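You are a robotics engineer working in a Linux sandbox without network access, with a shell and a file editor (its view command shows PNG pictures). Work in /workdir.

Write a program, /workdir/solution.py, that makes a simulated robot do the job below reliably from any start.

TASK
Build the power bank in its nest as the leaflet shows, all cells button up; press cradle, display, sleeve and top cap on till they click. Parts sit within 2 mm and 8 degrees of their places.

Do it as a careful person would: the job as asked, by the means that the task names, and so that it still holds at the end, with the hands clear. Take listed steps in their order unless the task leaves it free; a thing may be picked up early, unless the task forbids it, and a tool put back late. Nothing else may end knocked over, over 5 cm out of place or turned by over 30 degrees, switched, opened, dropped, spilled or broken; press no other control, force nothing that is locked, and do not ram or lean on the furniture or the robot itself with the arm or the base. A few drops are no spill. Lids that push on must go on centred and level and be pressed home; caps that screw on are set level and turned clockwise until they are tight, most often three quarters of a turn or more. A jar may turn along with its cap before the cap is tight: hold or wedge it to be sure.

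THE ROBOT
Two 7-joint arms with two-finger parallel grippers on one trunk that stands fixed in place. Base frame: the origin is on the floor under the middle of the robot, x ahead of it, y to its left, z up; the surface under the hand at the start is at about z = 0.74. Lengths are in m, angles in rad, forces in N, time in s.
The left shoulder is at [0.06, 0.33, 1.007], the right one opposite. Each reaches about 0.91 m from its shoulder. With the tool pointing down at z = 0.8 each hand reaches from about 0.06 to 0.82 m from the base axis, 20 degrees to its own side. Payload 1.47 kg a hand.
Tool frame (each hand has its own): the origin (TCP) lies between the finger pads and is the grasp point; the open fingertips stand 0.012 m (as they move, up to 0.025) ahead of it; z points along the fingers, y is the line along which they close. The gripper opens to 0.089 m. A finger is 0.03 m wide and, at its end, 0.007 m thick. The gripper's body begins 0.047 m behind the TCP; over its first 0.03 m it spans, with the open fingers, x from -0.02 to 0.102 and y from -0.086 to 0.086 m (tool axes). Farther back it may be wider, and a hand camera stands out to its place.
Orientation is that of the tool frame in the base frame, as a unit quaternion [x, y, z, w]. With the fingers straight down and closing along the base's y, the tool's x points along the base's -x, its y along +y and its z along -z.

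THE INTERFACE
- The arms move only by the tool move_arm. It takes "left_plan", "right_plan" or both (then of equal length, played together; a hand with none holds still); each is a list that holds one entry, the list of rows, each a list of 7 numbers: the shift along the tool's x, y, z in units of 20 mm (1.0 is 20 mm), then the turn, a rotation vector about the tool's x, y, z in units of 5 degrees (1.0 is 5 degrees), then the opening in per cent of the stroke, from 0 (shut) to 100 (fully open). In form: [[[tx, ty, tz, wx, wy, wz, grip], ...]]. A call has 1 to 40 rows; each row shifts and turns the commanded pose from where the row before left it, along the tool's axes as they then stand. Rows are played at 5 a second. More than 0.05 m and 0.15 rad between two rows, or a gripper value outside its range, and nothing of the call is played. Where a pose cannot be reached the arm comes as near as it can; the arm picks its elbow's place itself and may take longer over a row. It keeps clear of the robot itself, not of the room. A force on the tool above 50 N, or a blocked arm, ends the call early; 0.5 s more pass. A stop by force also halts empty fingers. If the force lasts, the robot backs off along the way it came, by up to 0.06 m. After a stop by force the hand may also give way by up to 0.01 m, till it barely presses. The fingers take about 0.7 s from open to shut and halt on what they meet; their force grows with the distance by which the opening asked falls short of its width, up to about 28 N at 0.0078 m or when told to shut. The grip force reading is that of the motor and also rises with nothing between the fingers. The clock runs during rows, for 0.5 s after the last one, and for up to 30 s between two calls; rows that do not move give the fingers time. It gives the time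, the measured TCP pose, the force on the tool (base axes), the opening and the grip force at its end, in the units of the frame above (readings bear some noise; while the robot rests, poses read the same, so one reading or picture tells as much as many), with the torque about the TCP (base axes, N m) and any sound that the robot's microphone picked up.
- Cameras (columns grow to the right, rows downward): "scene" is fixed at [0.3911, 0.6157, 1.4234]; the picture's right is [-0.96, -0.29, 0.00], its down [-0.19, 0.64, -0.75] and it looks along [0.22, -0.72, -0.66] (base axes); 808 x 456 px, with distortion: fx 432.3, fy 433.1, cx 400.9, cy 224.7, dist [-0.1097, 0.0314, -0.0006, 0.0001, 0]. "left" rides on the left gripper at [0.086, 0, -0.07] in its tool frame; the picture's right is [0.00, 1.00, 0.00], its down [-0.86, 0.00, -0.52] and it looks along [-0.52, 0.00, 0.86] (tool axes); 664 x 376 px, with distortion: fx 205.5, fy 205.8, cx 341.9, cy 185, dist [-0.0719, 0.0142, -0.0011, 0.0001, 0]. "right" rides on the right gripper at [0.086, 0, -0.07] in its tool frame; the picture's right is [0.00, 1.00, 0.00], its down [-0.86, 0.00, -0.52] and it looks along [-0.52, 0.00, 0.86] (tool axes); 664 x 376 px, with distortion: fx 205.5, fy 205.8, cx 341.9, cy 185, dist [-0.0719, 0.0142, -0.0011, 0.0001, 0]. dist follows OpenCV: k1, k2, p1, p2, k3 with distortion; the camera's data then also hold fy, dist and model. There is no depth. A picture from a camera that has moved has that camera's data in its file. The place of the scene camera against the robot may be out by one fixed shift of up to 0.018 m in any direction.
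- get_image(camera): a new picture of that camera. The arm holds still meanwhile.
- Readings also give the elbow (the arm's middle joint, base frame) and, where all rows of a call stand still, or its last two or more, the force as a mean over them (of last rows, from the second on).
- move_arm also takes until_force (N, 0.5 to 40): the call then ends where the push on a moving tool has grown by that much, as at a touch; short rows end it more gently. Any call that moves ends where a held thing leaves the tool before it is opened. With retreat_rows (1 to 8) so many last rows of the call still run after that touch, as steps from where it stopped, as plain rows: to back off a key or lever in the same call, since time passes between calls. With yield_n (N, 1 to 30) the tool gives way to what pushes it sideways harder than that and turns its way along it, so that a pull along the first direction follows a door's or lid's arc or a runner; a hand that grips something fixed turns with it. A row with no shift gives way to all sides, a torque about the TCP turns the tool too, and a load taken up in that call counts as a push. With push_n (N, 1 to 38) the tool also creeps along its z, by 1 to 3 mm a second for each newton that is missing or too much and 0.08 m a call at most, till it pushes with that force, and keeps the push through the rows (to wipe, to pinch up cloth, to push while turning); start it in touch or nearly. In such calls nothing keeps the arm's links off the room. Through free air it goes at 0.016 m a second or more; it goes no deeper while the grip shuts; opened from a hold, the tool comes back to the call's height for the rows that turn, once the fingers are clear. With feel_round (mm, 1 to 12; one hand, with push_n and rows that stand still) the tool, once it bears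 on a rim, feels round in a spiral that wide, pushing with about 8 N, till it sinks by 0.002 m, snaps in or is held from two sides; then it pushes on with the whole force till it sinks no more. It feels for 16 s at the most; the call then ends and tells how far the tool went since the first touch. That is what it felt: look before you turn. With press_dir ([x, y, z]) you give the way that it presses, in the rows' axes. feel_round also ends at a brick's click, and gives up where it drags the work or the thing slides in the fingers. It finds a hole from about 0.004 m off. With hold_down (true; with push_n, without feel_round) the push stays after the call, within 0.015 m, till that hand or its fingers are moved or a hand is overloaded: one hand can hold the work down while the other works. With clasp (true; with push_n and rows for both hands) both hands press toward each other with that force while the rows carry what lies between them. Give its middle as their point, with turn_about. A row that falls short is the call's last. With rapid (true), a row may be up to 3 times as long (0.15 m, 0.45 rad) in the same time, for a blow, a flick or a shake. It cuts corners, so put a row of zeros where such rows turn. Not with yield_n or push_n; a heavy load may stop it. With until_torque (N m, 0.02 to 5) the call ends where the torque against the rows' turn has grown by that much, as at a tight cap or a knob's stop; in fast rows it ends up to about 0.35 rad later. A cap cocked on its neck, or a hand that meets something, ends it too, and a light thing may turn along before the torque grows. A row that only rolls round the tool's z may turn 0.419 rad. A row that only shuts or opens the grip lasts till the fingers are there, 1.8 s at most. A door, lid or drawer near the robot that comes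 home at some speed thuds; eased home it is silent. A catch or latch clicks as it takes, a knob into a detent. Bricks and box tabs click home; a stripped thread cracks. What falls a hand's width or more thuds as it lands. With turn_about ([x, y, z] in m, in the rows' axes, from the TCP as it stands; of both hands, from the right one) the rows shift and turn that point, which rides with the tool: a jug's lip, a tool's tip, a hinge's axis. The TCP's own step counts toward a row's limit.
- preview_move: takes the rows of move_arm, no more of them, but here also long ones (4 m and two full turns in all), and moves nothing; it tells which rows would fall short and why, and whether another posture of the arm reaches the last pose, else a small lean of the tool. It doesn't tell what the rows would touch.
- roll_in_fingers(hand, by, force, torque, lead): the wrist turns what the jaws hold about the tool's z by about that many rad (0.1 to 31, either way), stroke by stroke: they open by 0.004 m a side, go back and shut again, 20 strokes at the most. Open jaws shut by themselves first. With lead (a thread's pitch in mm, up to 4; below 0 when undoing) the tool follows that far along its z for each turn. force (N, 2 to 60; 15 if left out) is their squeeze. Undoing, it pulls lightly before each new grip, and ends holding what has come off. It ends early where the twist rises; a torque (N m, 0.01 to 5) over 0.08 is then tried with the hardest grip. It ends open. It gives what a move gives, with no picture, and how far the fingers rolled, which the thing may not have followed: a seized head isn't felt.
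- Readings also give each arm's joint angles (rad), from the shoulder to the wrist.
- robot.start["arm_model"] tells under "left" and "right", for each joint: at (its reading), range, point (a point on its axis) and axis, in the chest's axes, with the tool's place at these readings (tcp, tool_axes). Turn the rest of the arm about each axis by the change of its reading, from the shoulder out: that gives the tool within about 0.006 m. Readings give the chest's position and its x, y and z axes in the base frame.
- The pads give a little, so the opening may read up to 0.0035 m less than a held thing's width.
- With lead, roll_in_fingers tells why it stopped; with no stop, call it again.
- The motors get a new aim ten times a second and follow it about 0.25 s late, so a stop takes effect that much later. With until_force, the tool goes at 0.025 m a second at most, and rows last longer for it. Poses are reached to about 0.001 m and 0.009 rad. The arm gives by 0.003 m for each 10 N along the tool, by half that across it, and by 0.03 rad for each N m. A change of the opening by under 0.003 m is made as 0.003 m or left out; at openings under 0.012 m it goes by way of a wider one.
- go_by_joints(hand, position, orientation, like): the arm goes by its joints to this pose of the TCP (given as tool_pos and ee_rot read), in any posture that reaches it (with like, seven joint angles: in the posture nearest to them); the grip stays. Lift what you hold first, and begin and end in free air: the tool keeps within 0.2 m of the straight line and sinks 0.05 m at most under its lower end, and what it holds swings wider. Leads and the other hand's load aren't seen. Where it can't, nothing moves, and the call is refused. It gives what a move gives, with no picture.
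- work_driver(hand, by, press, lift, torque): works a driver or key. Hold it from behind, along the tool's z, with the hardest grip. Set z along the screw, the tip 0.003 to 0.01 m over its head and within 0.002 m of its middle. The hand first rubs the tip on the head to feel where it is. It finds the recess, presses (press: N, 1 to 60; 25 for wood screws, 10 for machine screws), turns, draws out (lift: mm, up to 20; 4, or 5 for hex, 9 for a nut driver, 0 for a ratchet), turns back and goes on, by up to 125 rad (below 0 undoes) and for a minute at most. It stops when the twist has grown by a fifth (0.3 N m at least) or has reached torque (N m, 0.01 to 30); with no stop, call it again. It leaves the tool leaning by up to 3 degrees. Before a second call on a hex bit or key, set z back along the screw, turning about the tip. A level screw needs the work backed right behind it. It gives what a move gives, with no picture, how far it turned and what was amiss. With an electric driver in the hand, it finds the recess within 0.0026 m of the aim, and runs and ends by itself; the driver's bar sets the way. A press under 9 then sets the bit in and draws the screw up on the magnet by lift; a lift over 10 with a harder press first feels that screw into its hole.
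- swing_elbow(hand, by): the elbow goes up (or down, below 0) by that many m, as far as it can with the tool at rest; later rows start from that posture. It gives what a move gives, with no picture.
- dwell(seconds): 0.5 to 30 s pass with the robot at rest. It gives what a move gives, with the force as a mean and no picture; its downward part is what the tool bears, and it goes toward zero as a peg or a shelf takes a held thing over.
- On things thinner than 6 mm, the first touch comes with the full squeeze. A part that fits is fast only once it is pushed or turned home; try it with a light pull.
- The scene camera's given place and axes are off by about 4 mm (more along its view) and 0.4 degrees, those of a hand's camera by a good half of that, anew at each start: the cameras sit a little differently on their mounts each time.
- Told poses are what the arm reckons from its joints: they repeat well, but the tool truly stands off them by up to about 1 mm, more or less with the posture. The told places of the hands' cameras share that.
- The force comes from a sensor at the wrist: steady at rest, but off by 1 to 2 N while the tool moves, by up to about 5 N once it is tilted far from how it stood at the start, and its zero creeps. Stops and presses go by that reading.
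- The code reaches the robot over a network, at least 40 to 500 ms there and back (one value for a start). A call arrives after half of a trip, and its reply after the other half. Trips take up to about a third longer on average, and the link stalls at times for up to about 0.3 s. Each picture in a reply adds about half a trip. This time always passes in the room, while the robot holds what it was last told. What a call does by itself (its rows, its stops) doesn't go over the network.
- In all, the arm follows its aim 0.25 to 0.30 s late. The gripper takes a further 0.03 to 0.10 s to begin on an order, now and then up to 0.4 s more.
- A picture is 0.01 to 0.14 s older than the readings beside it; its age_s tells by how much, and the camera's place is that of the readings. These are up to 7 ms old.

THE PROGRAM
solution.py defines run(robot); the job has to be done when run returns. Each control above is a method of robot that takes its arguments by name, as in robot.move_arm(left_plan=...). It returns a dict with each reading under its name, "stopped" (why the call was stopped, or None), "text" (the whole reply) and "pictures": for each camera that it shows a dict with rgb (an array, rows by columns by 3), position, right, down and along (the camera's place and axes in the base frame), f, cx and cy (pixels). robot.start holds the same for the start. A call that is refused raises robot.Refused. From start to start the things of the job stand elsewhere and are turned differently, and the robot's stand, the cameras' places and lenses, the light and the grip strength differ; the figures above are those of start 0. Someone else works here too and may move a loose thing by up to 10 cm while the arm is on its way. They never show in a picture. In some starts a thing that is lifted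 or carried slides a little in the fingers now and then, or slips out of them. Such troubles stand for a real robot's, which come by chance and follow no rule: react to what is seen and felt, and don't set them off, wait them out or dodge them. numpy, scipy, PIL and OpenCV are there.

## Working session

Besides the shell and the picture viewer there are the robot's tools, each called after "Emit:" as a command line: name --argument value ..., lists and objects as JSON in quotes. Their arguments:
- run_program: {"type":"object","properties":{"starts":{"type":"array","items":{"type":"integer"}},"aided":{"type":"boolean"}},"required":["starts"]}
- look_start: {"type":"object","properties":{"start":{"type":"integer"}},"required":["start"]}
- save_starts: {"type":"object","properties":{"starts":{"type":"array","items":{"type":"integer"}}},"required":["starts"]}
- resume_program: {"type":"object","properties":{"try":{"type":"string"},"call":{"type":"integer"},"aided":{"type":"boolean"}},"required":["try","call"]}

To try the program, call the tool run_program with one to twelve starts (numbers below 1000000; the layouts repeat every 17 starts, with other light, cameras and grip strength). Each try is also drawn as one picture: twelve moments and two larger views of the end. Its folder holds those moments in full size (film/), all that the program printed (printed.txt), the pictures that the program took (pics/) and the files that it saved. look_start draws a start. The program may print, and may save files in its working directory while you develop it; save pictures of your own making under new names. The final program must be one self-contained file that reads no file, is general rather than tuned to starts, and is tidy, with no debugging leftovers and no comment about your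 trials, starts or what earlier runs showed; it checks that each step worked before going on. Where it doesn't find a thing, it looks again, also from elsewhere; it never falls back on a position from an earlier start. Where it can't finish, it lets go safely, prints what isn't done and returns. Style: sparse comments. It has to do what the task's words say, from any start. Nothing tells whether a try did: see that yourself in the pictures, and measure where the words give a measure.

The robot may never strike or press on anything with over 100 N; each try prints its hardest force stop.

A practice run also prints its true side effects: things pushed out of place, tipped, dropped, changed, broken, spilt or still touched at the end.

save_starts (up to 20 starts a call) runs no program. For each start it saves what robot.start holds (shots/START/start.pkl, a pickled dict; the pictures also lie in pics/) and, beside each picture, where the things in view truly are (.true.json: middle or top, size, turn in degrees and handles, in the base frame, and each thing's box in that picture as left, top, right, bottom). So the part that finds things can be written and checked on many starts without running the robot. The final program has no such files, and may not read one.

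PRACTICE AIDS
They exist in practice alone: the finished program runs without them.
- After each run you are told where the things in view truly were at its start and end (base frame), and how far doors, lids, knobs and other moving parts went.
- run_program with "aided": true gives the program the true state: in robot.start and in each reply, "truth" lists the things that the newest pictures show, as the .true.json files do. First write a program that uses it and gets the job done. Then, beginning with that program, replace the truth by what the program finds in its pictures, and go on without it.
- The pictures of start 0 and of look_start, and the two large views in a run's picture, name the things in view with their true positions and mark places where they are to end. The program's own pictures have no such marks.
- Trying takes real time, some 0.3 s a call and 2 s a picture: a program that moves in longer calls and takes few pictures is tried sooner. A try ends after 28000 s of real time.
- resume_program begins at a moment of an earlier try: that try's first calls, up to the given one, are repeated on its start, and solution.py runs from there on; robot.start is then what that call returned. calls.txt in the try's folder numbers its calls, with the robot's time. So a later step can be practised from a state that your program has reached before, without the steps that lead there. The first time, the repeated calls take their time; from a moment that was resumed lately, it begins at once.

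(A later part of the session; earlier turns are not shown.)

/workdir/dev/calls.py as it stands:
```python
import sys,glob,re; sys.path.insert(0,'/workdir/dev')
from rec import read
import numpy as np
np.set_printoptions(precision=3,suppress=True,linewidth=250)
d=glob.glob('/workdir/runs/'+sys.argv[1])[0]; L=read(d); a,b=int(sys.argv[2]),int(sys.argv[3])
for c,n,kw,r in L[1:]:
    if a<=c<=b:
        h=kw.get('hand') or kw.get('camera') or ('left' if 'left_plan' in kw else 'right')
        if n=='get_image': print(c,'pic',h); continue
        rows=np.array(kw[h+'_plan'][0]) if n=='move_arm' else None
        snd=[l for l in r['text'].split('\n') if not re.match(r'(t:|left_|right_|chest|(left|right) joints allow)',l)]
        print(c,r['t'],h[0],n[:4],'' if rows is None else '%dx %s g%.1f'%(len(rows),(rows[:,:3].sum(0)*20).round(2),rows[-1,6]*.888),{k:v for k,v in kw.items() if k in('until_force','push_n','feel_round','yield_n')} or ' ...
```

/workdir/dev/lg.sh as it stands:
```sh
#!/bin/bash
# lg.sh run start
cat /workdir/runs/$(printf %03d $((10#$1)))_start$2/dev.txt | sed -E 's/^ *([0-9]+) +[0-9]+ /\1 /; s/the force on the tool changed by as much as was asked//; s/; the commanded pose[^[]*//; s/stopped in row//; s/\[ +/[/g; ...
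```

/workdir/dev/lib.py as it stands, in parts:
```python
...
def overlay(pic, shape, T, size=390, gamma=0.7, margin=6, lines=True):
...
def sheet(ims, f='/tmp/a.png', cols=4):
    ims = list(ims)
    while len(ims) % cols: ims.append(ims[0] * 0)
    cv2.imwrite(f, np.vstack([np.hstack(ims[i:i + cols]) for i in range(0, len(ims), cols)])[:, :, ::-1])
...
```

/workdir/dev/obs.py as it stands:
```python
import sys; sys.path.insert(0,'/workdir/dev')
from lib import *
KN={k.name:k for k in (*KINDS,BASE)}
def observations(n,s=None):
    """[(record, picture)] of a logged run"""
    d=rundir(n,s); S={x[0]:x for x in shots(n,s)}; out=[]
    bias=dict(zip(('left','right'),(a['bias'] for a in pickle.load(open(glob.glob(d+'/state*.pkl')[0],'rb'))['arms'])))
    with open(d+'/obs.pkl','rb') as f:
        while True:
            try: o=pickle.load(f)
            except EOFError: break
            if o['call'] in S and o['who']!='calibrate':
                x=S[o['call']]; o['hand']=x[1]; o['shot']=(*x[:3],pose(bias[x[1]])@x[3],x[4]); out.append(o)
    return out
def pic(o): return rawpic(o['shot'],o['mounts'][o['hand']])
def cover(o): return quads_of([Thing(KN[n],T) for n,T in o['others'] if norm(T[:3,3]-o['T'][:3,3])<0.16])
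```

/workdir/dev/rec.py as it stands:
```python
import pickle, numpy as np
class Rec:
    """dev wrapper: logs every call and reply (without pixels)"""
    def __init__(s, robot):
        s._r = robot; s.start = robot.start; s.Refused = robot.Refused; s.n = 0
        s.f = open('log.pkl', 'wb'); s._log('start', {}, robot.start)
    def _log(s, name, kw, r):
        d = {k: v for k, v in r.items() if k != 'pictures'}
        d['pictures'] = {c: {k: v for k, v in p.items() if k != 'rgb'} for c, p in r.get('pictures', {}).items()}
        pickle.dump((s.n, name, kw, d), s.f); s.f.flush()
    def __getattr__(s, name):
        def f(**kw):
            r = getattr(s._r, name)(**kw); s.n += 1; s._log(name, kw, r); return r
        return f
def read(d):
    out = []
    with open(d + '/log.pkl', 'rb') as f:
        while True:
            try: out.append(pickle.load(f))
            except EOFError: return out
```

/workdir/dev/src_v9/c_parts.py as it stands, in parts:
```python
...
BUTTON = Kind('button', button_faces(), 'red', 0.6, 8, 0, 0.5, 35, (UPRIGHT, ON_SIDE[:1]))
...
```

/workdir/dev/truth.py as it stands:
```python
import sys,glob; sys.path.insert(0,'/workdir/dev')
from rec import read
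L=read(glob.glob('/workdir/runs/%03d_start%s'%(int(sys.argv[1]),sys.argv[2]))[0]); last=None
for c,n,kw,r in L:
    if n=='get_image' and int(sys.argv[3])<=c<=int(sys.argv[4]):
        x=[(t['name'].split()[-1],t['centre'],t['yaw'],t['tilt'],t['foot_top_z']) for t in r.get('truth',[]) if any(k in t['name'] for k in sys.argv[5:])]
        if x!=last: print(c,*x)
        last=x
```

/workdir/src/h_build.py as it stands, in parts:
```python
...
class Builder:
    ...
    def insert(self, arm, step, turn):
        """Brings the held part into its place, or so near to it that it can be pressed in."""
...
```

```bash
cd /workdir && W=150 dev/lg.sh 42 93 | sed -n '/379 HUNT/,$p' | grep -v push | head -60; python3 dev/truth.py 42 93 335 500 button; W=60 python3 dev/calls.py 042_start93 341 344
```

```text
379 HUNT button True 0.64 [645.87 -102.54 751.34] 180 [646.69 -101.94 750.6] 9.7
379 == STEP 15 button cpu 76
379 grasp right direct 5.8 [-0. -12. 30.31] 10 9
384 sight button 0.67 [2.55 0.82 0.22 6.13 -12.97 -1.49] [647.15 -100.6 750.9] 23.5 2
384 == STEP 15 button cpu 83
384 grasp right direct 7.8 [8. 0. 30.31] 24 9
389 sight button 0.66 [0.03 -0.29 1.3 -1.83 0.84 0.01] [647.16 -101.08 752.11] 22.3 2
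391 last look 0.53 [0.12 -0.05 -0.05 -0.02 0.01 0.]
391 BOTH 0.63 [0.06 -0.28 0.24 -1.85 1.16 0.02]
396 gripped 9.3 [-0.1 -0.2 -0.45] [-0.1 0. 0.1]
401 in hand button [0.23 0.51 -0.54 -0.51 0.61 0.59 0.58 0.56] SLID [0.02 0.03 6.37 0. 0. -0.]
401 track charging board 0.4 [-0.64 0.29 0.04 0.18] [0.45 0.78 0.38]
403 in hand button [0.26 0.31 0.3 0.29 0.36 0.32 0.33 0.31] SLID [0.04 0.02 7.79 -0.07 0.01 0.]
404 lower [0.27 -0.1 -4.33] [-0.4 -0.3 -0.1]
406 track charging board 0.53 [0.26 -0. 0.01 0.18] [0.71 0.78 0.56]
406 inspect button 0.52 [0.02 -0.58 -0.11 0.01 -0.07 0.] 0.4
406 == STEP 16 sleeve cpu 90
406 grasp left direct 12.7 [24. 22.86 41.] 0 82
406 grasp right direct 3.5 [-12. 0. 85.05] 0 47
413 sight sleeve 0.59 [-1.07 -2. -0.02 -0.33 0.33 0.16] [504.72 -145.57 767.75] 89.7 2
415 last look 0.45 [-1.21 0.19 -1.08 0.02 -0.13 -0.39]
415 BOTH 0.51 [1.08 2.02 -0.18 0.43 -0.56 0.43]
419 gripped 81.5 [-0.41 0.48 -0.39] [-0.1 0.7 1.6]
424 in hand sleeve [0.53 0.51 0.51 0.48 0.48 0.46 0.35 0.32] [-1.12 -0.24 0.03 -0.27 0.12 0.15]
427 offered 0.73 [1.39 0.2 1.34 0.71 -0.05 0.11] [0.3 0.5 0.]
429 offered 0.66 [-0.12 -0.36 -0.41 -0.13 0.21 -0.2] [-0.1 0.6 0.3]
431 gripped 46.7 [0.2 0.29 -0.49] [0.5 1.1 0.1]
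431 taken True [0.5 1.1 0.1]
433 received 0.58 [-0.57 0.05 -0.26 0.02 0.14 0.1]
439 in hand sleeve [0.52 0.5 0.51 0.49 0.47 0.45 0.45 0.42] [-0.15 -0.17 -0.11 -0.2 -0.33 -0.03]
439 track spacer 0.51 [-0.18 0.04 -0. -0.2] [0.61 0.95 0.66]
441 in hand sleeve [0.57 0.54 0.53 0.51 0.5 0.48 0.44 0.45] [0.11 0. -0.03 -0.05 0.2 0.05]
442 lower [-0.58 0.23 26.45] [-0.9 -0.4 0.4]
443 FEEL [-0.38 -0.37 0.85] [-0.4 -0.3 0.7] ): it sank and bears again, or is held fro
460 >>> heard: snap
463 == STEP 17 top cap cpu 112
463 grasp right direct 1.7 [-0. 0. 29.05] 0 47
468 sight top cap 0.53 [0.01 -0.12 0.35 -0.51 0.4 -0.27] [497.9 -8.58 753.15] 0.7 2
470 last look 0.48 [0.8 0.65 -0.06 -0.05 0.31 0.06]
472 gripped 46.7 [0.24 -0.21 -0.18] [-0.5 -0.4 0.5]
477 in hand top cap [0.51 0.48 0.49 0.47 0.47 0.44 0.43 0.41] [-0.24 0.01 0.09 0.17 0.54 0.04]
477 track spacer 0.45 [0.08 -0.21 -0.01 -0.79] [0.69 0.75 -0.13]
479 lower [0.02 0.41 2.27] [-0.2 -0.7 0.6]
481 inspect top cap 0.52 [0.13 -0.01 1.38 -0.45 0.17 0.3] 0.46
483 TOUCH [-0.18 0.59 1.64] [-0.3 -0.6 0.5]
490 >>> heard: snap
494 END cpu 115
340 ('cap', [0.646, -0.103, 0.751], -88.0, 0, [0.746, 0.756])
362
365 ('cap', [0.646, -0.103, 0.751], -88.0, 0, [0.746, 0.756])
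371
376 ('cap', [0.646, -0.103, 0.751], -88.0, 0, [0.746, 0.756])
401 ('cap', [0.62, 0.005, 0.886], 126.0, 21, [0.879, 0.892])
403 ('cap', [0.622, -0.062, 0.852], 126.0, 21, [0.845, 0.859])
406 ('cap', [0.62, -0.065, 0.839], 165.0, 69, [0.832, 0.846])
427
441 ('cap', [0.62, -0.065, 0.839], 165.0, 69, [0.832, 0.846])
466 ('cap', [0.619, -0.064, 0.839], 165.0, 69, [0.833, 0.845])
470
477 ('cap', [0.619, -0.064, 0.839], 165.0, 69, [0.833, 0.845])
481
341 575.4 r move 7x [35.89  0.85 99.5 ] g19.7  [ 643.2 -113.6  788.7] [-0.2, -0.6, 0.3] w19.7  
342 pic right
343 577.2 r move 3x [ 0.    0.   11.78] g19.7 {'until_force': 5} [ 643.7 -113.4  778.7] [-0.4, -1.0, 1.1] w19.7  stopped in row 3 (right hand): the force on the tool changed
344 578.5 r move 3x [ 0.    0.   -9.71] g19.7  [ 642.6 -113.7  787.4] [-0.5, -0.8, 0.2] w19.7  
```

```bash
cd /workdir && cat > /tmp/d2.py <<'E'
import sys; sys.path.insert(0,'/workdir/dev')
from obs import *
ims=[]
for n,s,cs in ((42,93,(340,384,391,401,403,406)),):
    last={o['call']:o for o in observations(n,s) if o['kind']=='button'}
    for lines in (False,True):
      for c in cs:
        o=last[c]; ims.append(overlay(pic(o),BUTTON.shape,o['T'],size=180,lines=lines))
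sheet(ims,cols=6)
E
python3 /tmp/d2.py; for r in runs/03[123]_* runs/042_*; do awk '/== STEP/{k=$6" "$7} /gripped/{print k,$4}' $r/dev.txt; done | sed 's/ cpu//' | sort | uniq -c | awk '{c=$1; $1=""; w=$NF; $NF=""; a[$0]=a[$0]" "w"x"c} END{for(k in a) print k,a[k]}'
```

```text
 contact bar   1.9x21 2.0x52 2.1x10 2.2x6
 cell   17.8x5 17.9x61 18.0x151 18.1x34 18.2x6 18.3x35 18.4x45 18.5x61 18.9x1 19.1x1 65.2x1
 sleeve   46.6x1 46.7x13 46.8x38 46.9x8 47.2x1 81.5x13 81.6x13 81.7x2 81.8x2 81.9x2 82.0x4 82.1x5 82.8x1
 display   13.9x5 14.0x18 14.1x5 14.4x1 14.5x1 14.8x1 23.9x2 24.0x6 24.1x10 24.2x1 24.4x1
 charging board   22.7x1 36.6x1 36.7x17 36.8x16 36.9x10 37.0x1 37.2x1
 top cap   46.6x1 46.7x10 46.8x28 46.9x5
 button   10.5x1 8.6x2 8.7x12 8.8x26 8.9x4 9.0x2 9.3x2
 spacer   42.2x1 42.3x13 42.4x11 42.5x18 74.4x1 83.2x4
 cradle   42.2x2 42.3x14 42.4x14 42.5x18
 contact plate   38.2x1 38.3x4 38.4x33 38.5x11 73.1x1 79.0x1 79.1x1 79.2x1
```

View /tmp/a.png

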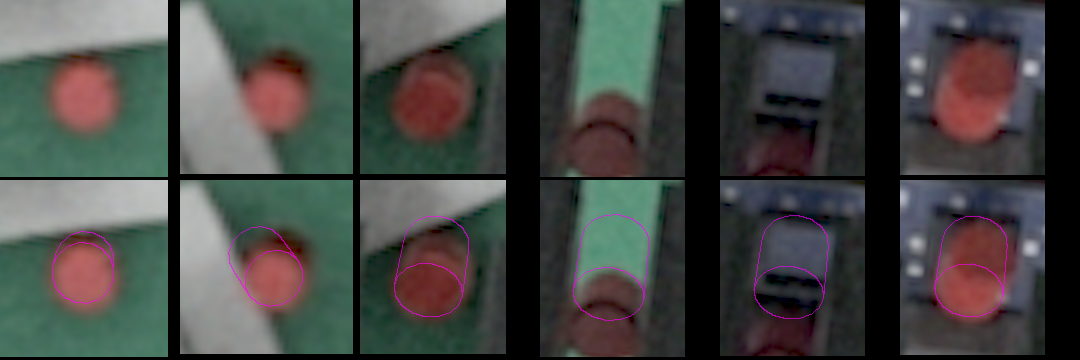

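```bash
cd /workdir; ls; wc -l src/*.py; ls runs 2>/dev/null | tail -5; ls dev
```

```text
dev
pics
runs
shots
solution.py
src
start0
   101 src/a_core.py
    85 src/b_mesh.py
   162 src/c_parts.py
   243 src/d_vision.py
   198 src/e_arm.py
   480 src/f_find.py
   271 src/g_plan.py
   628 src/h_build.py
  2168 total
042_start95
042_start96
042_start97
042_start98
042_start99
__pycache__
an1.py
an2.py
an3.py
an4.py
an5.py
arm0.py
base0.py
bench0.pkl
bench1.pkl
bench10.pkl
bench11.pkl
bench12.pkl
bench13.pkl
bench14.pkl
bench15.pkl
bench16.pkl
bench2.pkl
bench3.pkl
bench4.pkl
bench5.pkl
bench6.pkl
bench7.pkl
bench8.pkl
bench9.pkl
cal1.py
cal2.py
cal3.py
cal4.py
calls.py
cases.py
clean.py
clean_v8.py
clicks.py
col1.py
compl.py
cont.py
det.py
det2.py
det3.py
exp1.py
exp2.py
exp3.py
exp4.py
exp5.py
exp6.py
exp7.py
exp8.py
exp9.py
fall.py
fall0
fall2.py
fall3.py
first.py
flake.py
geo.py
hdr.py
inh.py
lag.py
last.sh
leaf.py
lg.sh
lib.py
max10.py
max2.py
max4.py
max7.py
mk.sh
mosaic.py
nov.py
obs.py
param_parts.py
param_parts2.py
plan1.py
plan2.py
plan3.py
real.py
rec.py
resight.py
show.py
sliplist.py
slips.py
src_v1
src_v2
src_v3
src_v4
src_v5
src_v6
src_v7
src_v8
src_v9
st.py
steps.sh
sub.py
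top.py
tr.py
trk.py
truth.py
tune2.py
verify.py
why.py
```

```bash
cd /workdir; cat src/h_build.py
```

```text
# ---------------------------------------------------------------- the job

# In mm: the place in the frame of the support, the heights above it at which the part meets a rim, the height under
# which it is surely in, and the height from which it may be let slide home.
Step = collections.namedtuple('Step', 'kind support place rims seated drop')
STEPS = [Step(PLATE, BASE, (0, 0, 9.8), (3.5,), 3.05, 2.8),
         Step(CRADLE, BASE, (0, 0, 9.8), (4,), 2.4, 0),
         *[Step(CELL, BASE, (x, y, 12.6), (65, 25), 19, 15) for x, y in SITES],
         Step(SPACER, BASE, (0, 0, 68.8), (9,), 2, 0),
         *[Step(BAR, SPACER, (0, y, 8.8), (11, 2), 1, 0) for y in (PITCH / 2, -PITCH / 2)],
         Step(BOARD, SPACER, (0, 0, 16.7), (3,), 1.4, 0),
         Step(DISPLAY, BOARD, (6, 0, 1.7), (2.5,), 2.2, 0),
         Step(BUTTON, BOARD, (28.9, 0, 1.7), (2.5,), 1.1, 0),
         Step(SLEEVE, SPACER, (0, 0, -59), (79, 28), 4, 0),
         Step(CAP, SPACER, (0, 0, 19), (4,), 3, 0)]
CLICKING = (CRADLE, DISPLAY, SLEEVE, CAP)
# Places (x, y to the hand's own side) and pitches from which each hand looks over the table, in two rounds.
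OUTLOOKS = (((0.42, 0.3, -10), (0.66, 0.3, -15), (0.66, 0.1, -15), (0.42, 0.1, -10)),
            ((0.34, 0.22, 0), (0.52, 0.38, -10), (0.68, 0.2, -25), (0.54, 0.18, -10), (0.54, 0.02, -10)))


class Builder:
    def __init__(self, robot):
        self.arms = [Arm(robot, 'left'), Arm(robot, 'right')]
        self.bench, self.nest, self.handled, self.stack, self.parked = None, None, None, [], set()

    @property
    def clicked(self):
        return any(arm.clicks for arm in self.arms)

    def loose(self, kind):
        return [thing for thing in self.bench.all(kind) if thing not in self.stack]

    def seat(self, step):
        support, = (thing for thing in self.stack if thing.kind is step.support)
        return support.T @ pose(np.multiply(step.place, MM))

    # ---- moving about

    def clear_of_all(self, arm, tool):
        points = gripper_corners(tool, 0.0)
        if arm.load:
            points = np.r_[points, apply(tool @ arm.held, arm.load.kind.shape.corners)]
        ceiling = self.bench.ceiling(arm.load) if self.stack else 0.83
        return raised(tool, max(0, ceiling - points[:, 2].min()))

    def travel(self, arm, tool, jaws=None):
        """Goes over everything to this pose, or to as far above it as is safe."""
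        self.park(self.arms[arm is self.arms[0]])
        self.parked.discard(arm)
        self.fly(arm, tool, jaws)

    def park(self, arm):
        if arm not in self.parked:
            self.fly(arm, downward((0.27, 0.42 * arm.side, 1.02), 100 * arm.side), None)
            self.parked.add(arm)

    def fly(self, arm, tool, jaws):
        start, end = self.clear_of_all(arm, arm.aim), self.clear_of_all(arm, tool)
        near = norm(rotvec(inv(start) @ end)) < 0.3 and norm(end[:3, 3] - start[:3, 3]) < 0.12
        if near and arm.sure and abs(arm.joints[2]) < 0.15:
            return arm.go(start, start, end, jaws=jaws)
        joints, first, sag = arm.chain.solve(end, 0.015), arm.chain.solve(start, 0.015), 0
        if joints is None:
            raise Trouble('a pose is out of reach')
        if first is not None:
            way = [arm.chain.forward(first + share * (joints - first))[0] for share in np.linspace(0, 1, 9)]
            sag = max(0, max(self.clear_of_all(arm, T)[2, 3] - T[2, 3] for T in way) - 0.005)
        if start[2, 3] + sag > arm.aim[2, 3] + 0.003:
            arm.go(raised(start, sag))
        arm.by_joints(raised(end, sag), joints)
        arm.go(end, jaws=jaws)

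    def hover(self, arm, tool, point, distance, jaws=None):
        """Goes to a pose turned like the tool from which the camera looks steeply down on the point."""
        for slant, height in ((0.35, 1), (0.7, 1), (1.0, 1), (1.0, 0.8), (0.0, 1), (0.0, 0.8)):
            ray = unit(slant * (tool @ CAMERA)[:3, 2] + (1 - slant) * tool[:3, 2])
            view = pose(point - height * distance * ray - (tool @ CAMERA)[:3, 3]) @ tool
            view[:3, 3] += ray / min(ray[2], -0.6) * (self.clear_of_all(arm, view)[2, 3] - view[2, 3])
            view = self.clear_of_all(arm, view)
            leaflet = apply(self.bench.leaflet.T, dots(LEAFLET))
            if arm.chain.solve(view) is not None and clearance(view, STROKE, leaflet) > 0.015 and self.bench.has_room_for(view):
                return self.travel(arm, view, jaws)
        self.travel(arm, tool, jaws)

    # ---- looking

    def survey(self, outlooks):
        pictures = {}
        for arm in sorted(self.arms, key=lambda arm: arm in self.parked):
            for x, y, pitch in outlooks:
                self.travel(arm, downward((x, y * arm.side, 0.92), 180, pitch), None if arm.jaws == STROKE else STROKE)
                pictures[arm.look()] = arm
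        return pictures

    def calibrate(self, arm, pictures, nest_views=()):
        """Finds how the camera sits on its mount, from the open fingers and from opposite views of the nest."""
        fingers = []
        for picture in pictures:
            whole, picture.hand = picture.hand, apply(picture.tool, Shape(linkage_faces(picture.opening)).quads)
            match = fit(Shape(finger_faces(picture.opening)), picture.tool, [picture], (4, 4, 4, 0.3, 0.3, 0.3))
            fingers.append(offsets(CAMERA @ inv(picture.frame) @ match.T))
            picture.hand = whole
        fingers = twist(np.median(fingers, 0) * UNITS)
        seen = [CAMERA @ inv(picture.frame) @ self.observe(self.nest, [picture], (3, 3, 3, 1, 1, 1)).T
                for picture in nest_views]

        def misfit(x):
            error = twist(x * UNITS)
            nests = [picture.tool @ error @ T for picture, T in zip(nest_views, seen)]
            return np.concatenate([x / (3, 3, 3, 0.2, 0.2, 0.2),
                                   offsets(error @ fingers) / (0.12, 0.04, 0.15, 0.12, 0.3, 0.1),
                                   *(offsets(inv(a) @ b) / (0.15, 0.15, 1, 0.4, 0.4, 1)
                                     for a, b in zip(nests, nests[1:]))])

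        arm.mount = twist(least_squares(misfit, np.zeros(6)).x * UNITS) @ CAMERA
        log('calibrate', arm.hand, offsets(arm.mount @ inv(CAMERA)), quiet=True)
        for picture in (*pictures, *nest_views):
            picture.frame = picture.tool @ arm.mount

    def get_ready(self):
        """Calibrates the cameras and finds the nest and all the parts."""
        for arm in self.arms:
            arm.raise_elbow()
        pictures = self.survey(OUTLOOKS[0])
        own = {arm: [picture for picture in pictures if pictures[picture] is arm] for arm in self.arms}
        for arm in self.arms:
            self.calibrate(arm, own[arm])
        pictures = list(pictures)
        self.bench = Bench(pictures)
        for kind in KINDS:
            self.bench.search(kind, pictures)
        self.find_missing(pictures[:], {})
        if NEST in self.bench.missing():
            raise Trouble('the nest is not to be seen')
        self.nest, = self.bench.all(NEST)
        self.nest.T = self.nest.T @ spin('z', 180 * (self.nest.T[1, 0] > 0))
        for i, arm in enumerate(sorted(self.arms, key=lambda arm: arm in self.parked)):
            views = []
            for yaw in (90, 270):
                self.travel(arm, arm.chain.within_reach(downward(self.nest.T[:3, 3] + 0.11 * UP, yaw) @ shift(-0.05)))
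                views.append(arm.look())
            self.calibrate(arm, own[arm], views)
            seen = levelled(self.observe(self.nest, views, (3, 3, 3, 0, 0, 1)).T)
            log('nest', arm.hand, seen[:3, 3] / MM, round(yaw_of(seen), 2))
            self.nest.T = self.nest.T if i else seen
            arm.rebase(self.nest.T[:3, 3] - seen[:3, 3])
        self.bench.table = self.nest.T[2, 3] - MAT
        for thing in self.bench.things:
            thing.T = self.bench.settled(thing.kind, thing.T)
        self.bench.stands = [Thing(STANDS[kind], thing.T) for kind in STANDS for thing in self.bench.all(kind)]
        self.stack = [Thing(BASE, self.nest.T)]
        self.bench.things += self.stack
        self.bench.at_first = [Thing(thing.kind, thing.T) for thing in self.bench.things]

    def hunt(self, kind, pictures, hunches):
        """Looks from two sides at the likeliest place for a missing thing; tells whether it is there."""
        guess, bench = self.bench.likeliest(kind, pictures, hunches), self.bench
        if not guess:
            return False
        arm = self.arms[int(guess.middle[1] < 0)]
        point = np.clip(guess.top + 0.06 * UP, (0.3, -0.4, 0), (bench.leaflet.T[0, 3] - 0.04, 0.4, 1))
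        for yaw in (90, 270):
            self.travel(arm, arm.chain.within_reach(self.clear_of_all(arm, downward(point, yaw))), STROKE)
            pictures.append(arm.look())
        match = bench.examine(kind, [guess.T], bench.views(pictures), tumbled=True)
        level = bench.grounded(kind, match.T)
        thing = Thing(kind, level if norm(offsets(inv(level) @ match.T)) < 1.8 else match.T)
        thing.take_after(hunches)
        found = match.score > kind.good - 0.08 and not bench.is_taken(thing)
        log('HUNT', kind.name, found, round(float(match.score), 2), guess.middle / MM, round(tilt_of(guess.T)), thing.middle / MM, round(tilt_of(thing.T), 1))
        (bench.things if found else bench.decoys).append(thing if found else guess)
        return found

    def find_missing(self, pictures, hunches):
        for tries in range(3):
            if tries == 1 and self.bench.missing():
                pictures += self.survey(OUTLOOKS[1])
            for kind in self.bench.missing():
                while kind in self.bench.missing() and self.hunt(kind, pictures, hunches.get(kind, [])):
                    pass

    def review(self, step):
        """Empties the hands and finds the loose things anew."""
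        self.put_aside()
        pictures, bench, hunches = list(self.survey(OUTLOOKS[0])), self.bench, collections.defaultdict(list)
        bench.follow(self.nest, pictures)
        loose = [thing for thing in bench.things if thing not in (self.nest, *self.stack)]
        bench.things = [self.nest, *self.stack]
        views = bench.views(pictures)
        for thing in loose:
            if not thing.lost and thing is not self.handled:
                bench.confirm(thing, views)
        for thing in [thing for thing in loose if thing not in bench.things]:
            hunches[thing.kind] += [thing.T, bench.grounded(thing.kind, thing.T)]
        if step.kind in bench.missing():
            seated = Thing(step.kind, self.seat(step))
            seated.take_after(hunches[step.kind])
            bench.confirm(seated, views)
            hunches[step.kind].append(raised(seated.T, step.rims[-1] * MM))
        self.find_missing(pictures, hunches)

    def observe(self, thing, pictures, leeway, starts=(), pivot=None):
        near = [other for other in self.bench.things if other is not thing and norm(other.middle - thing.middle) < 0.16]
        starts = starts or [thing.T]
        matches = [fit(thing.kind.shape, T, pictures, leeway, cover=quads_of(near), pivot=pivot) for T in starts]
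        for match, T in zip(matches, starts):
            match.T = match.T @ spin('z', 0 if thing.kind.period else -yaw_of(inv(T) @ match.T))
            match.score -= 0.02 * (T is not starts[0]) + 0.1 * any(2 * match.contrast < m.contrast for m in matches)
        return best_of(matches)

    def recognise(self, thing, pictures, flat):
        """Fits a loose thing, which may lie otherwise than was thought."""
        kind = thing.kind
        starts = [kind.turned(thing.T, turn) for turn in LOOK_ALIKES.get(kind, ())]
        starts = [thing.T] + [self.bench.grounded(kind, T) if flat else T for T in starts]
        if kind.small:
            nudges = np.diag([2.5, 2.5, 3, 15, 15, 0] * UNITS)[:2 if flat else 5]
            starts += [pose(thing.middle) @ twist(nudge) @ pose(-thing.middle) @ thing.T for nudge in (*nudges, *-nudges)]
        leeway = (4, 4, 0.2, 0, 0, 30 if kind is BUTTON else 5) if flat else (4, 4, 2.5, 6, 6, 6)
        match = self.observe(thing, pictures, leeway, starts)
        if match.score < 0.8 * kind.good:
            starts = [shift(x, y) @ T for x, y in circle(0, 0, 0.007, 5) for T in starts]
            match = best_of([match, self.observe(thing, pictures, (4, 4, 1, 4, 4, 10), starts)])
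        return match

    def sight(self, thing, grasp):
        """Looks closely at a loose thing; gives the pictures if it lies as the grasp was planned for."""
        arm, kind, before = grasp.arm, thing.kind, thing.T
        self.hover(arm, thing.T @ grasp.hold, thing.top, 0.12, grasp.opening)
        pictures, flat = [arm.look()], self.bench.lies_flat(kind, thing.T)
        if not flat or tilt_of(arm.aim) < 150:
            self.travel(arm, thing.T @ grasp.hold)
            pictures.append(arm.look())
        match = self.recognise(thing, pictures, flat)
        log('sight', kind.name, round(float(match.score), 2), offsets(inv(before) @ match.T), apply(match.T, kind.shape.middle) / MM, tilt_of(match.T).round(1), len(pictures))
        doubted = sum(norm(decoy.middle - thing.middle) < 0.008 for decoy in self.bench.decoys)
        if match.score < (0.7 - 0.15 * doubted) * kind.good:
            self.bench.decoys.append(thing)
            raise Trouble(f'the {kind.name} is not where it was seen')
        thing.T, thing.score = self.bench.settled(kind, match.T) if flat else levelled(match.T), match.score
        return pictures if still_suits(grasp, before, thing.T) else None

    def check_ends(self, thing, match):
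        if match.reversed:
            thing.turn_over()
            for arm in self.arms:
                if arm.load is thing:
                    arm.take(thing, inv(arm.T) @ thing.T)
            raise Trouble(f'the {thing.kind.name} is the other way round')

    def check_load(self, arm, picture):
        """Corrects the pose of what the hand holds, which may have slid down or swung in the fingers."""
        thing, tool = arm.load, picture.tool
        plumb = spin('y', np.degrees(np.arctan2(-tool[2, 0], -tool[2, 2])))
        thing.T, pads = tool @ arm.held, tool @ shift(z=tip_ahead(arm.opening) - 4 * MM) @ plumb
        matches = []
        for sink, swing in itertools.product((0, 0.5, 4.5, 9), (0.6, 8)):
            start = pads @ shift(z=sink * MM) @ inv(pads) @ thing.T
            match = self.observe(thing, [picture], (0.5, 0.25, 5 if sink else 0.15, 1, swing, 0.3), [start], pads)
            risen = (inv(pads) @ match.T @ inv(tool @ arm.taken) @ pads)[2, 3] < -0.5 * MM
            match.score -= 0.025 * (swing > 1) + (1 if risen else 0.022 + 0.007 * sink) * (sink > 0)
            matches.append(match)
        log('in hand', thing.kind.name, np.array([m.score for m in matches]), (['', 'SWUNG'] + 3 * ['SLID', 'SLIDSWUNG'])[matches.index(best_of(matches))], offsets(inv(pads) @ best_of(matches).T @ inv(thing.T) @ pads))
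        thing.T = best_of(matches).T
< truncated lines 268-340 >
...m.go(away := backed_off(thing.T @ grasp.hold, grasp.opening, kind, thing.T))
        if match.score < 0.45 * thing.score or norm(apply(match.T, kind.shape.middle) - thing.middle) > 3 * MM:
            raise Trouble(f'the {kind.name} has moved')
        tool = thing.T @ grasp.hold
        if arm.move(tool, stride=0.004, until_force=5):
            arm.trim(tool[2, 3])
        if not self.grip(thing, grasp):
            self.bench.failed.append(tool)
            arm.go(away, jaws=grasp.opening)
            raise Trouble(f'the {kind.name} was missed')
        if arm.force[2] > 2.5 or arm.move(raised(arm.aim, 0.008), stride=0.004, until_force=5):
            return True
        if thing.stuck and arm.ease_out():
            return True
        log('STUCK', arm.force)
        thing.stuck += 1
        arm.move(tool)
        self.release(arm, grasp.opening - grasp.width)
        return False

    def release(self, arm, gap):
        thing, arm.load = arm.load, None
        thing.T = arm.T @ arm.held
        away = backed_off(arm.aim, arm.opening + gap, thing.kind, thing.T)
        arm.go(away, self.clear_of_all(arm, away), jaws=arm.opening + gap, stride=0.02)

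    def set_down(self, arm, goal):
        thing = arm.load
        self.travel(arm, goal @ inv(arm.held))
        self.check_load(arm, arm.look())
        tool = goal @ inv(arm.held)
        spare = gripper_corners(tool, arm.opening)[:, 2].min() - self.bench.table - MAT - 0.5 * MM
        low = raised(tool, -(min(spare, 0.004) if thing.kind.small else 0.004))
        arm.go(self.clear_of_all(arm, tool), raised(low, 0.019))
        arm.move(low, stride=1.2 * MM, until_force=2)
        log('set down', offsets(inv(tool) @ arm.T)[:3], arm.force)
        self.release(arm, 0.011)
        thing.T = goal

    def hand_over(self, first, second):
        """Passes a thing from one hand to the other."""
        giver, taker, thing = first.arm, second.arm, first.arm.load
        self.travel(giver, first.goal @ inv(giver.held))
        self.check_load(giver, giver.look())
        self.parked.discard(taker)
        self.fly(taker, thing.T @ second.hold @ STANDOFF, second.opening)
        pictures, pads = [], giver.T @ shift(z=tip_ahead(giver.opening) - 4 * MM)
        for back in (0.05, 0):
            pictures.append(taker.look())
            pictures[-1].hand = np.concatenate([pictures[-1].hand, hand_quads(giver.T, giver.opening)])
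            match = self.observe(thing, pictures, (2, 1.5, 2, 1.5, 4, 1.5), pivot=pads)
            log('offered', round(float(match.score), 2), offsets(inv(thing.T @ second.hold) @ match.T @ second.hold), taker.force)
            if match.score > 0.5 * thing.kind.good:
                thing.T = match.T
            tool = thing.T @ second.hold
            if back:
                self.check_ends(thing, match)
                taker.go(tool @ shift(z=-back))
        taken = taker.move(tool, stride=0.004, until_force=5) and self.grip(thing, second)
        log('taken', taken, taker.stopped, taker.force)
        empty = giver if taken else taker
        empty.load = None
        empty.go(empty.aim @ shift(z=-0.09), jaws=(first if taken else second).opening, stride=0.015)
        if not taken:
            raise Trouble(f'the {thing.kind.name} was missed')
        match = self.observe(thing, [taker.look()], (0.7, 0.25, 0.7, 1, 2, 0.5), [taker.T @ taker.held], taker.T)
        log('received', round(float(match.score), 2), offsets(inv(taker.T) @ match.T @ inv(taker.held)))
        taker.take(thing, inv(taker.T) @ match.T)

    def put_aside(self):
        for arm in [arm for arm in self.arms if arm.load]:
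            planner, hold = Planner(self.bench, [arm], arm.load, arm.T @ arm.held), inv(arm.held)
            hanging = (arm.T if tilt_of(arm.T) > 125 else spin('y', 180)) @ arm.held
            places = planner.free_stands() + planner.free_places(levelled(pose(R=hanging[:3, :3]), 60))
            costs = [min(planner.strain(arm, T, hold), 100) + 20 * (i >= len(planner.free_stands()))
                     + min(planner.crowding(raised(T, 4 * MM), hold, arm.width + 0.006, MM), 50)
                     for i, T in enumerate(places)]
            self.set_down(arm, places[np.argmin(costs)])

    def lower(self, arm, step, home):
        """Lowers the part to its place, feeling for the way at a rim; tells how many mm it stayed above it."""
        def height(T):
            return (T[2, 3] - home[2, 3]) / MM

        points, end = Planner(self.bench, self.arms, arm.load).points, -4
        if step.kind is CELL:
            end = next((h for h in range(2, step.drop)
                        if clearance(raised(home, h * MM), arm.opening + 0.004, points) > 1.5 * MM), step.drop)
        for _ in step.rims:
            heights = [height(arm.aim)]
            while heights[-1] > end:
                near = any(-4 < heights[-1] - rim < 5 for rim in (*step.rims, 0))
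                heights.append(max(end, heights[-1] - (1.3 if near else 4.5)))
            arm.move(*(raised(home, h * MM) for h in heights), until_force=3)
            log('lower', (arm.T[:3, 3] - home[:3, 3]) / MM, arm.force)
            before = height(arm.T)
            if before < step.seated or self.clicked and step.kind in CLICKING:
                break
            arm.feel()
            log('FEEL', (arm.T[:3, 3] - home[:3, 3]) / MM, arm.force, arm.stopped[28:70])
            if height(arm.T) < step.seated + 0.3 or height(arm.T) > before - 1.5:
                break
            home = raised(arm.aim, -height(arm.aim) * MM)
        return height(arm.T)

    def insert(self, arm, step, turn):
        """Brings the held part into its place, or so near to it that it can be pressed in."""
        def home():
            return self.seat(step) @ turn @ inv(arm.held)

        kind, start = step.kind, (step.rims[0] + 4) * MM
        for tries, (x, y) in enumerate([(0, 0)] + circle(0, 0, 0.8 * MM, 3)):
            top = np.r_[self.seat(step)[:2, 3], max(thing.top[2] for thing in self.stack)]
            self.hover(arm, home(), top, 0.14)
            picture = arm.look()
            self.check_load(arm, picture)
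            self.track(step, [picture])
            above = self.clear_of_all(arm, raised(home(), start))
            arm.go(above, above, raised(home(), start))
            if kind is not CAP:
                self.check_load(arm, arm.look())
            aim = shift(x, y) @ home()
            height = self.lower(arm, step, aim)
            astray = norm((arm.T - aim)[:2, 3]) > 3 * MM and kind not in (CELL, BAR, SLEEVE)
            if height < (4 if kind is BAR else step.seated + (2 if tries == 3 else 0.3)) and not astray:
                if kind in CLICKING and kind is not CAP and height < step.seated + 0.3 and not self.clicked:
                    arm.push(19 if kind is SLEEVE else 36, aim[2, 3] - 3 * MM)
                return
            arm.go(raised(arm.aim, 3 * MM), raised(aim, (height + 3) * MM), raised(aim, start), stride=0.004)
        raise Trouble(f'the {kind.name} does not go in')

    def across(self, arm, point):
        """The pose at this point that has the fingers down and closing across the power bank."""
        return downward(point, yaw_of(self.stack[-1].T) + 90 + 90 * arm.side)

    def press(self, arm, step, thing):
        """Presses a part home with the fingertips, rubbing it in if it lies on a rim; tells whether it got there."""
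        kind = step.kind
        height = {PLATE: 0.0031, SPACER: 0.0104}.get(kind, kind.size[2])
        tool = self.across(arm, np.r_[thing.top[:2], self.seat(step)[2, 3] + height + tip_ahead(0)])
        self.travel(arm, tool, 0.0)
        arm.move(raised(tool, -0.004), stride=2 * MM, until_force=3)
        log('TOUCH', (arm.T[:3, 3] - tool[:3, 3]) / MM, arm.force)

        def gap():
            return (arm.T[2, 3] - tool[2, 3]) / MM

        if (step.seated + 0.3 if kind in CLICKING else 1.3) < gap() < step.rims[-1] + 2:
            arm.feel()
            log('RUB', (arm.T[:3, 3] - tool[:3, 3]) / MM, arm.force, arm.stopped[28:70])
        if kind in CLICKING:
            if -1.5 < gap() < step.seated + 1 and not self.clicked:
                arm.push(38, tool[2, 3] - 3 * MM)
            return self.clicked
        if kind in (CELL, SPACER) and 1.3 < gap() < step.seated + 3:
            arm.push(20, tool[2, 3])
        return abs(gap()) < 1.3

    def press_sleeve(self, arm, step, sleeve):
        """Presses with the roots of the fingers. The sleeve latches only one way up and looks the same both ways,
        so without a click it is drawn off again as a thing that stands on its head."""
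        sleeve.T = self.seat(step)
        tool = self.across(arm, sleeve.top - 0.038 * UP)
        self.travel(arm, tool, 0.058)
        arm.go(tool, stride=0.005, until_force=5)
        arm.move(jaws=0.038)
        gripped = abs(arm.opening - SLEEVE.size[1]) < 3.5 * MM
        if gripped:
            arm.push(38, tool[2, 3] - 6 * MM)
        arm.go(tool, raised(tool, 0.041), jaws=0.054, stride=0.012)
        if gripped and not self.clicked:
            arm.move(jaws=0.038)
            log('REGRIP', round(arm.opening / MM, 1), arm.force)
            sleeve.turn_over()
            arm.take(sleeve, inv(arm.T) @ sleeve.T)
        arm.go(raised(tool, 0.126), stride=0.004 if arm.load else 0.02)
        return self.clicked

    # ---- the steps

    def route(self, step, thing):
        """The grasps that bring a part to its place or else to a better place, and whether it is the former."""
        goals = [self.seat(step) @ spin('z', yaw) for yaw in range(0, 360, step.kind.period or 45)]
        planner, drop = Planner(self.bench, self.arms, thing), step.drop * MM
        if any(arm.load for arm in self.arms):
            return planner.relay(goals, drop), True
        direct = planner.best(goals, drop) if tilt_of(thing.T) < 50 else []
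        if cost_of(direct) < 10:
            return direct, True
        places = planner.free_stands() or planner.free_places(np.eye(4))
        detour = planner.lay(places)
        then = detour and Planner(self.bench, self.arms, thing, detour[0].goal).best(goals, drop)
        if direct and cost_of(direct) < cost_of(then) + 6:
            return direct, True
        if then and (direct or cost_of(detour) < 22):
            return detour, False
        long = step.kind in (CELL, SLEEVE)
        relay = planner.relay(goals, drop) if long else planner.relay(places[:24:2] if places[4:] else places)
        if cost_of(relay) < cost_of(detour) + cost_of(then):
            return relay, long
        return detour or planner.shuffle(), False

    def plan(self, step):
        """The handiest part for this step, with its route."""
        def awkward(thing):
            distance = norm((thing.middle - self.nest.middle)[:2])
            return thing.stuck, distance < 0.04 and tilt_of(thing.T) < 5, tilt_of(thing.T) > 20 and distance > 0.07, distance

        for thing in sorted(self.loose(step.kind), key=awkward):
            grasps, direct = self.route(step, thing)
            if grasps:
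                return thing, grasps, direct
        raise Trouble(f'the {step.kind.name} ' + ('cannot be taken hold of' if self.loose(step.kind) else 'is not to be seen'))

    def finish(self, arm, step, thing):
        """Checks a part that was let go at its place and presses it if need be; tells whether it is home."""
        kind = step.kind
        seen = (kind not in CLICKING or kind is CAP and not self.clicked) and self.inspect(arm, step, thing)
        done, seat = self.clicked if kind in CLICKING else seen, self.seat(step)
        error = offsets(inv(seat) @ thing.T) * (1, 1, 0, 0, 0, 1) * (done and kind in (PLATE, SPACER, BAR, BOARD))
        centred = norm(thing.middle[:2] - seat[:2, 3]) < (2.2 if kind is CAP else 3.5) * MM
        if not done and centred and kind not in (BOARD, BUTTON):
            done = (self.press_sleeve if kind is SLEEVE else self.press)(arm, step, thing)
        if done:
            thing.T = seat @ twist(error * UNITS)
            self.stack.append(thing)
        return done

    def advance(self, step):
        """One go at a step; tells whether the part is in its place by now."""
        for thing in self.loose(step.kind):
            error = inv(self.seat(step)) @ thing.T
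            askew = max(tilt_of(error), abs(wrap(yaw_of(error), step.kind.period or 1)))
            if norm(error[:2, 3]) < 3.5 * MM and askew < 6 and error[2, 3] < (step.seated + 2) * MM:
                arm = min(self.arms, key=lambda arm: arm in self.parked)
                self.hover(arm, self.across(arm, thing.top), thing.top, 0.13)
                if self.finish(arm, step, thing):
                    return True
        thing, grasps, direct = self.plan(step)
        self.handled, first, arm, goal = thing, grasps[0], grasps[-1].arm, grasps[-1].goal
        turn = inv(self.seat(step)) @ goal
        for grasp, T in zip(grasps, (thing.T, goal)): log('grasp', grasp.arm.hand, 'direct' if direct else 'STAGE', round(grasp.cost, 1), grasp.hold[:3, 3] / MM, round(180 - tilt_of(T @ grasp.hold)), round(grasp.width / MM))
        if not first.arm.load:
            pictures = self.sight(thing, first)
            if not pictures or not self.pick(thing, first, pictures):
                return False
        if len(grasps) > 1:
            self.hand_over(*grasps)
        if not direct:
            self.set_down(arm, goal)
            return False
        self.insert(arm, step, turn)
        self.release(arm, 0.004)
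        done = self.finish(arm, step, thing)
        if not done and step.kind is not SLEEVE:
            raise Trouble(f'the {step.kind.name} is not home')
        return done

    def build(self):
        """Works through the steps, looking over the table again after each mishap."""
        mishaps, goes, in_doubt = 0, 0, False
        while len(self.stack) <= len(STEPS) and mishaps < 8 and goes < 24:
            goes += 1
            try:
                if not self.stack:
                    self.get_ready()
                step = STEPS[len(self.stack) - 1]
                if in_doubt:
                    self.review(step)
                in_doubt = False
                log.save(self)
                if self.advance(step):
                    mishaps = goes = self.arms[0].clicks = self.arms[1].clicks = 0
            except Trouble as trouble:
                print(f'{trouble}; looking again')
                log('TROUBLE', trouble)
                mishaps, in_doubt = mishaps + 1, True


def run(robot):
    builder = Builder(robot)
    for action in (builder.build, builder.put_aside, *(functools.partial(builder.park, arm) for arm in builder.arms)):
        try:
            action()
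        except Exception as error:
            log.trace()
            print(f'stopped: {error!r}')
    left = [step.kind.name for step in STEPS[max(len(builder.stack) - 1, 0):]]
    print('not done: ' + ', '.join(left) if left else 'the power bank is built')
```

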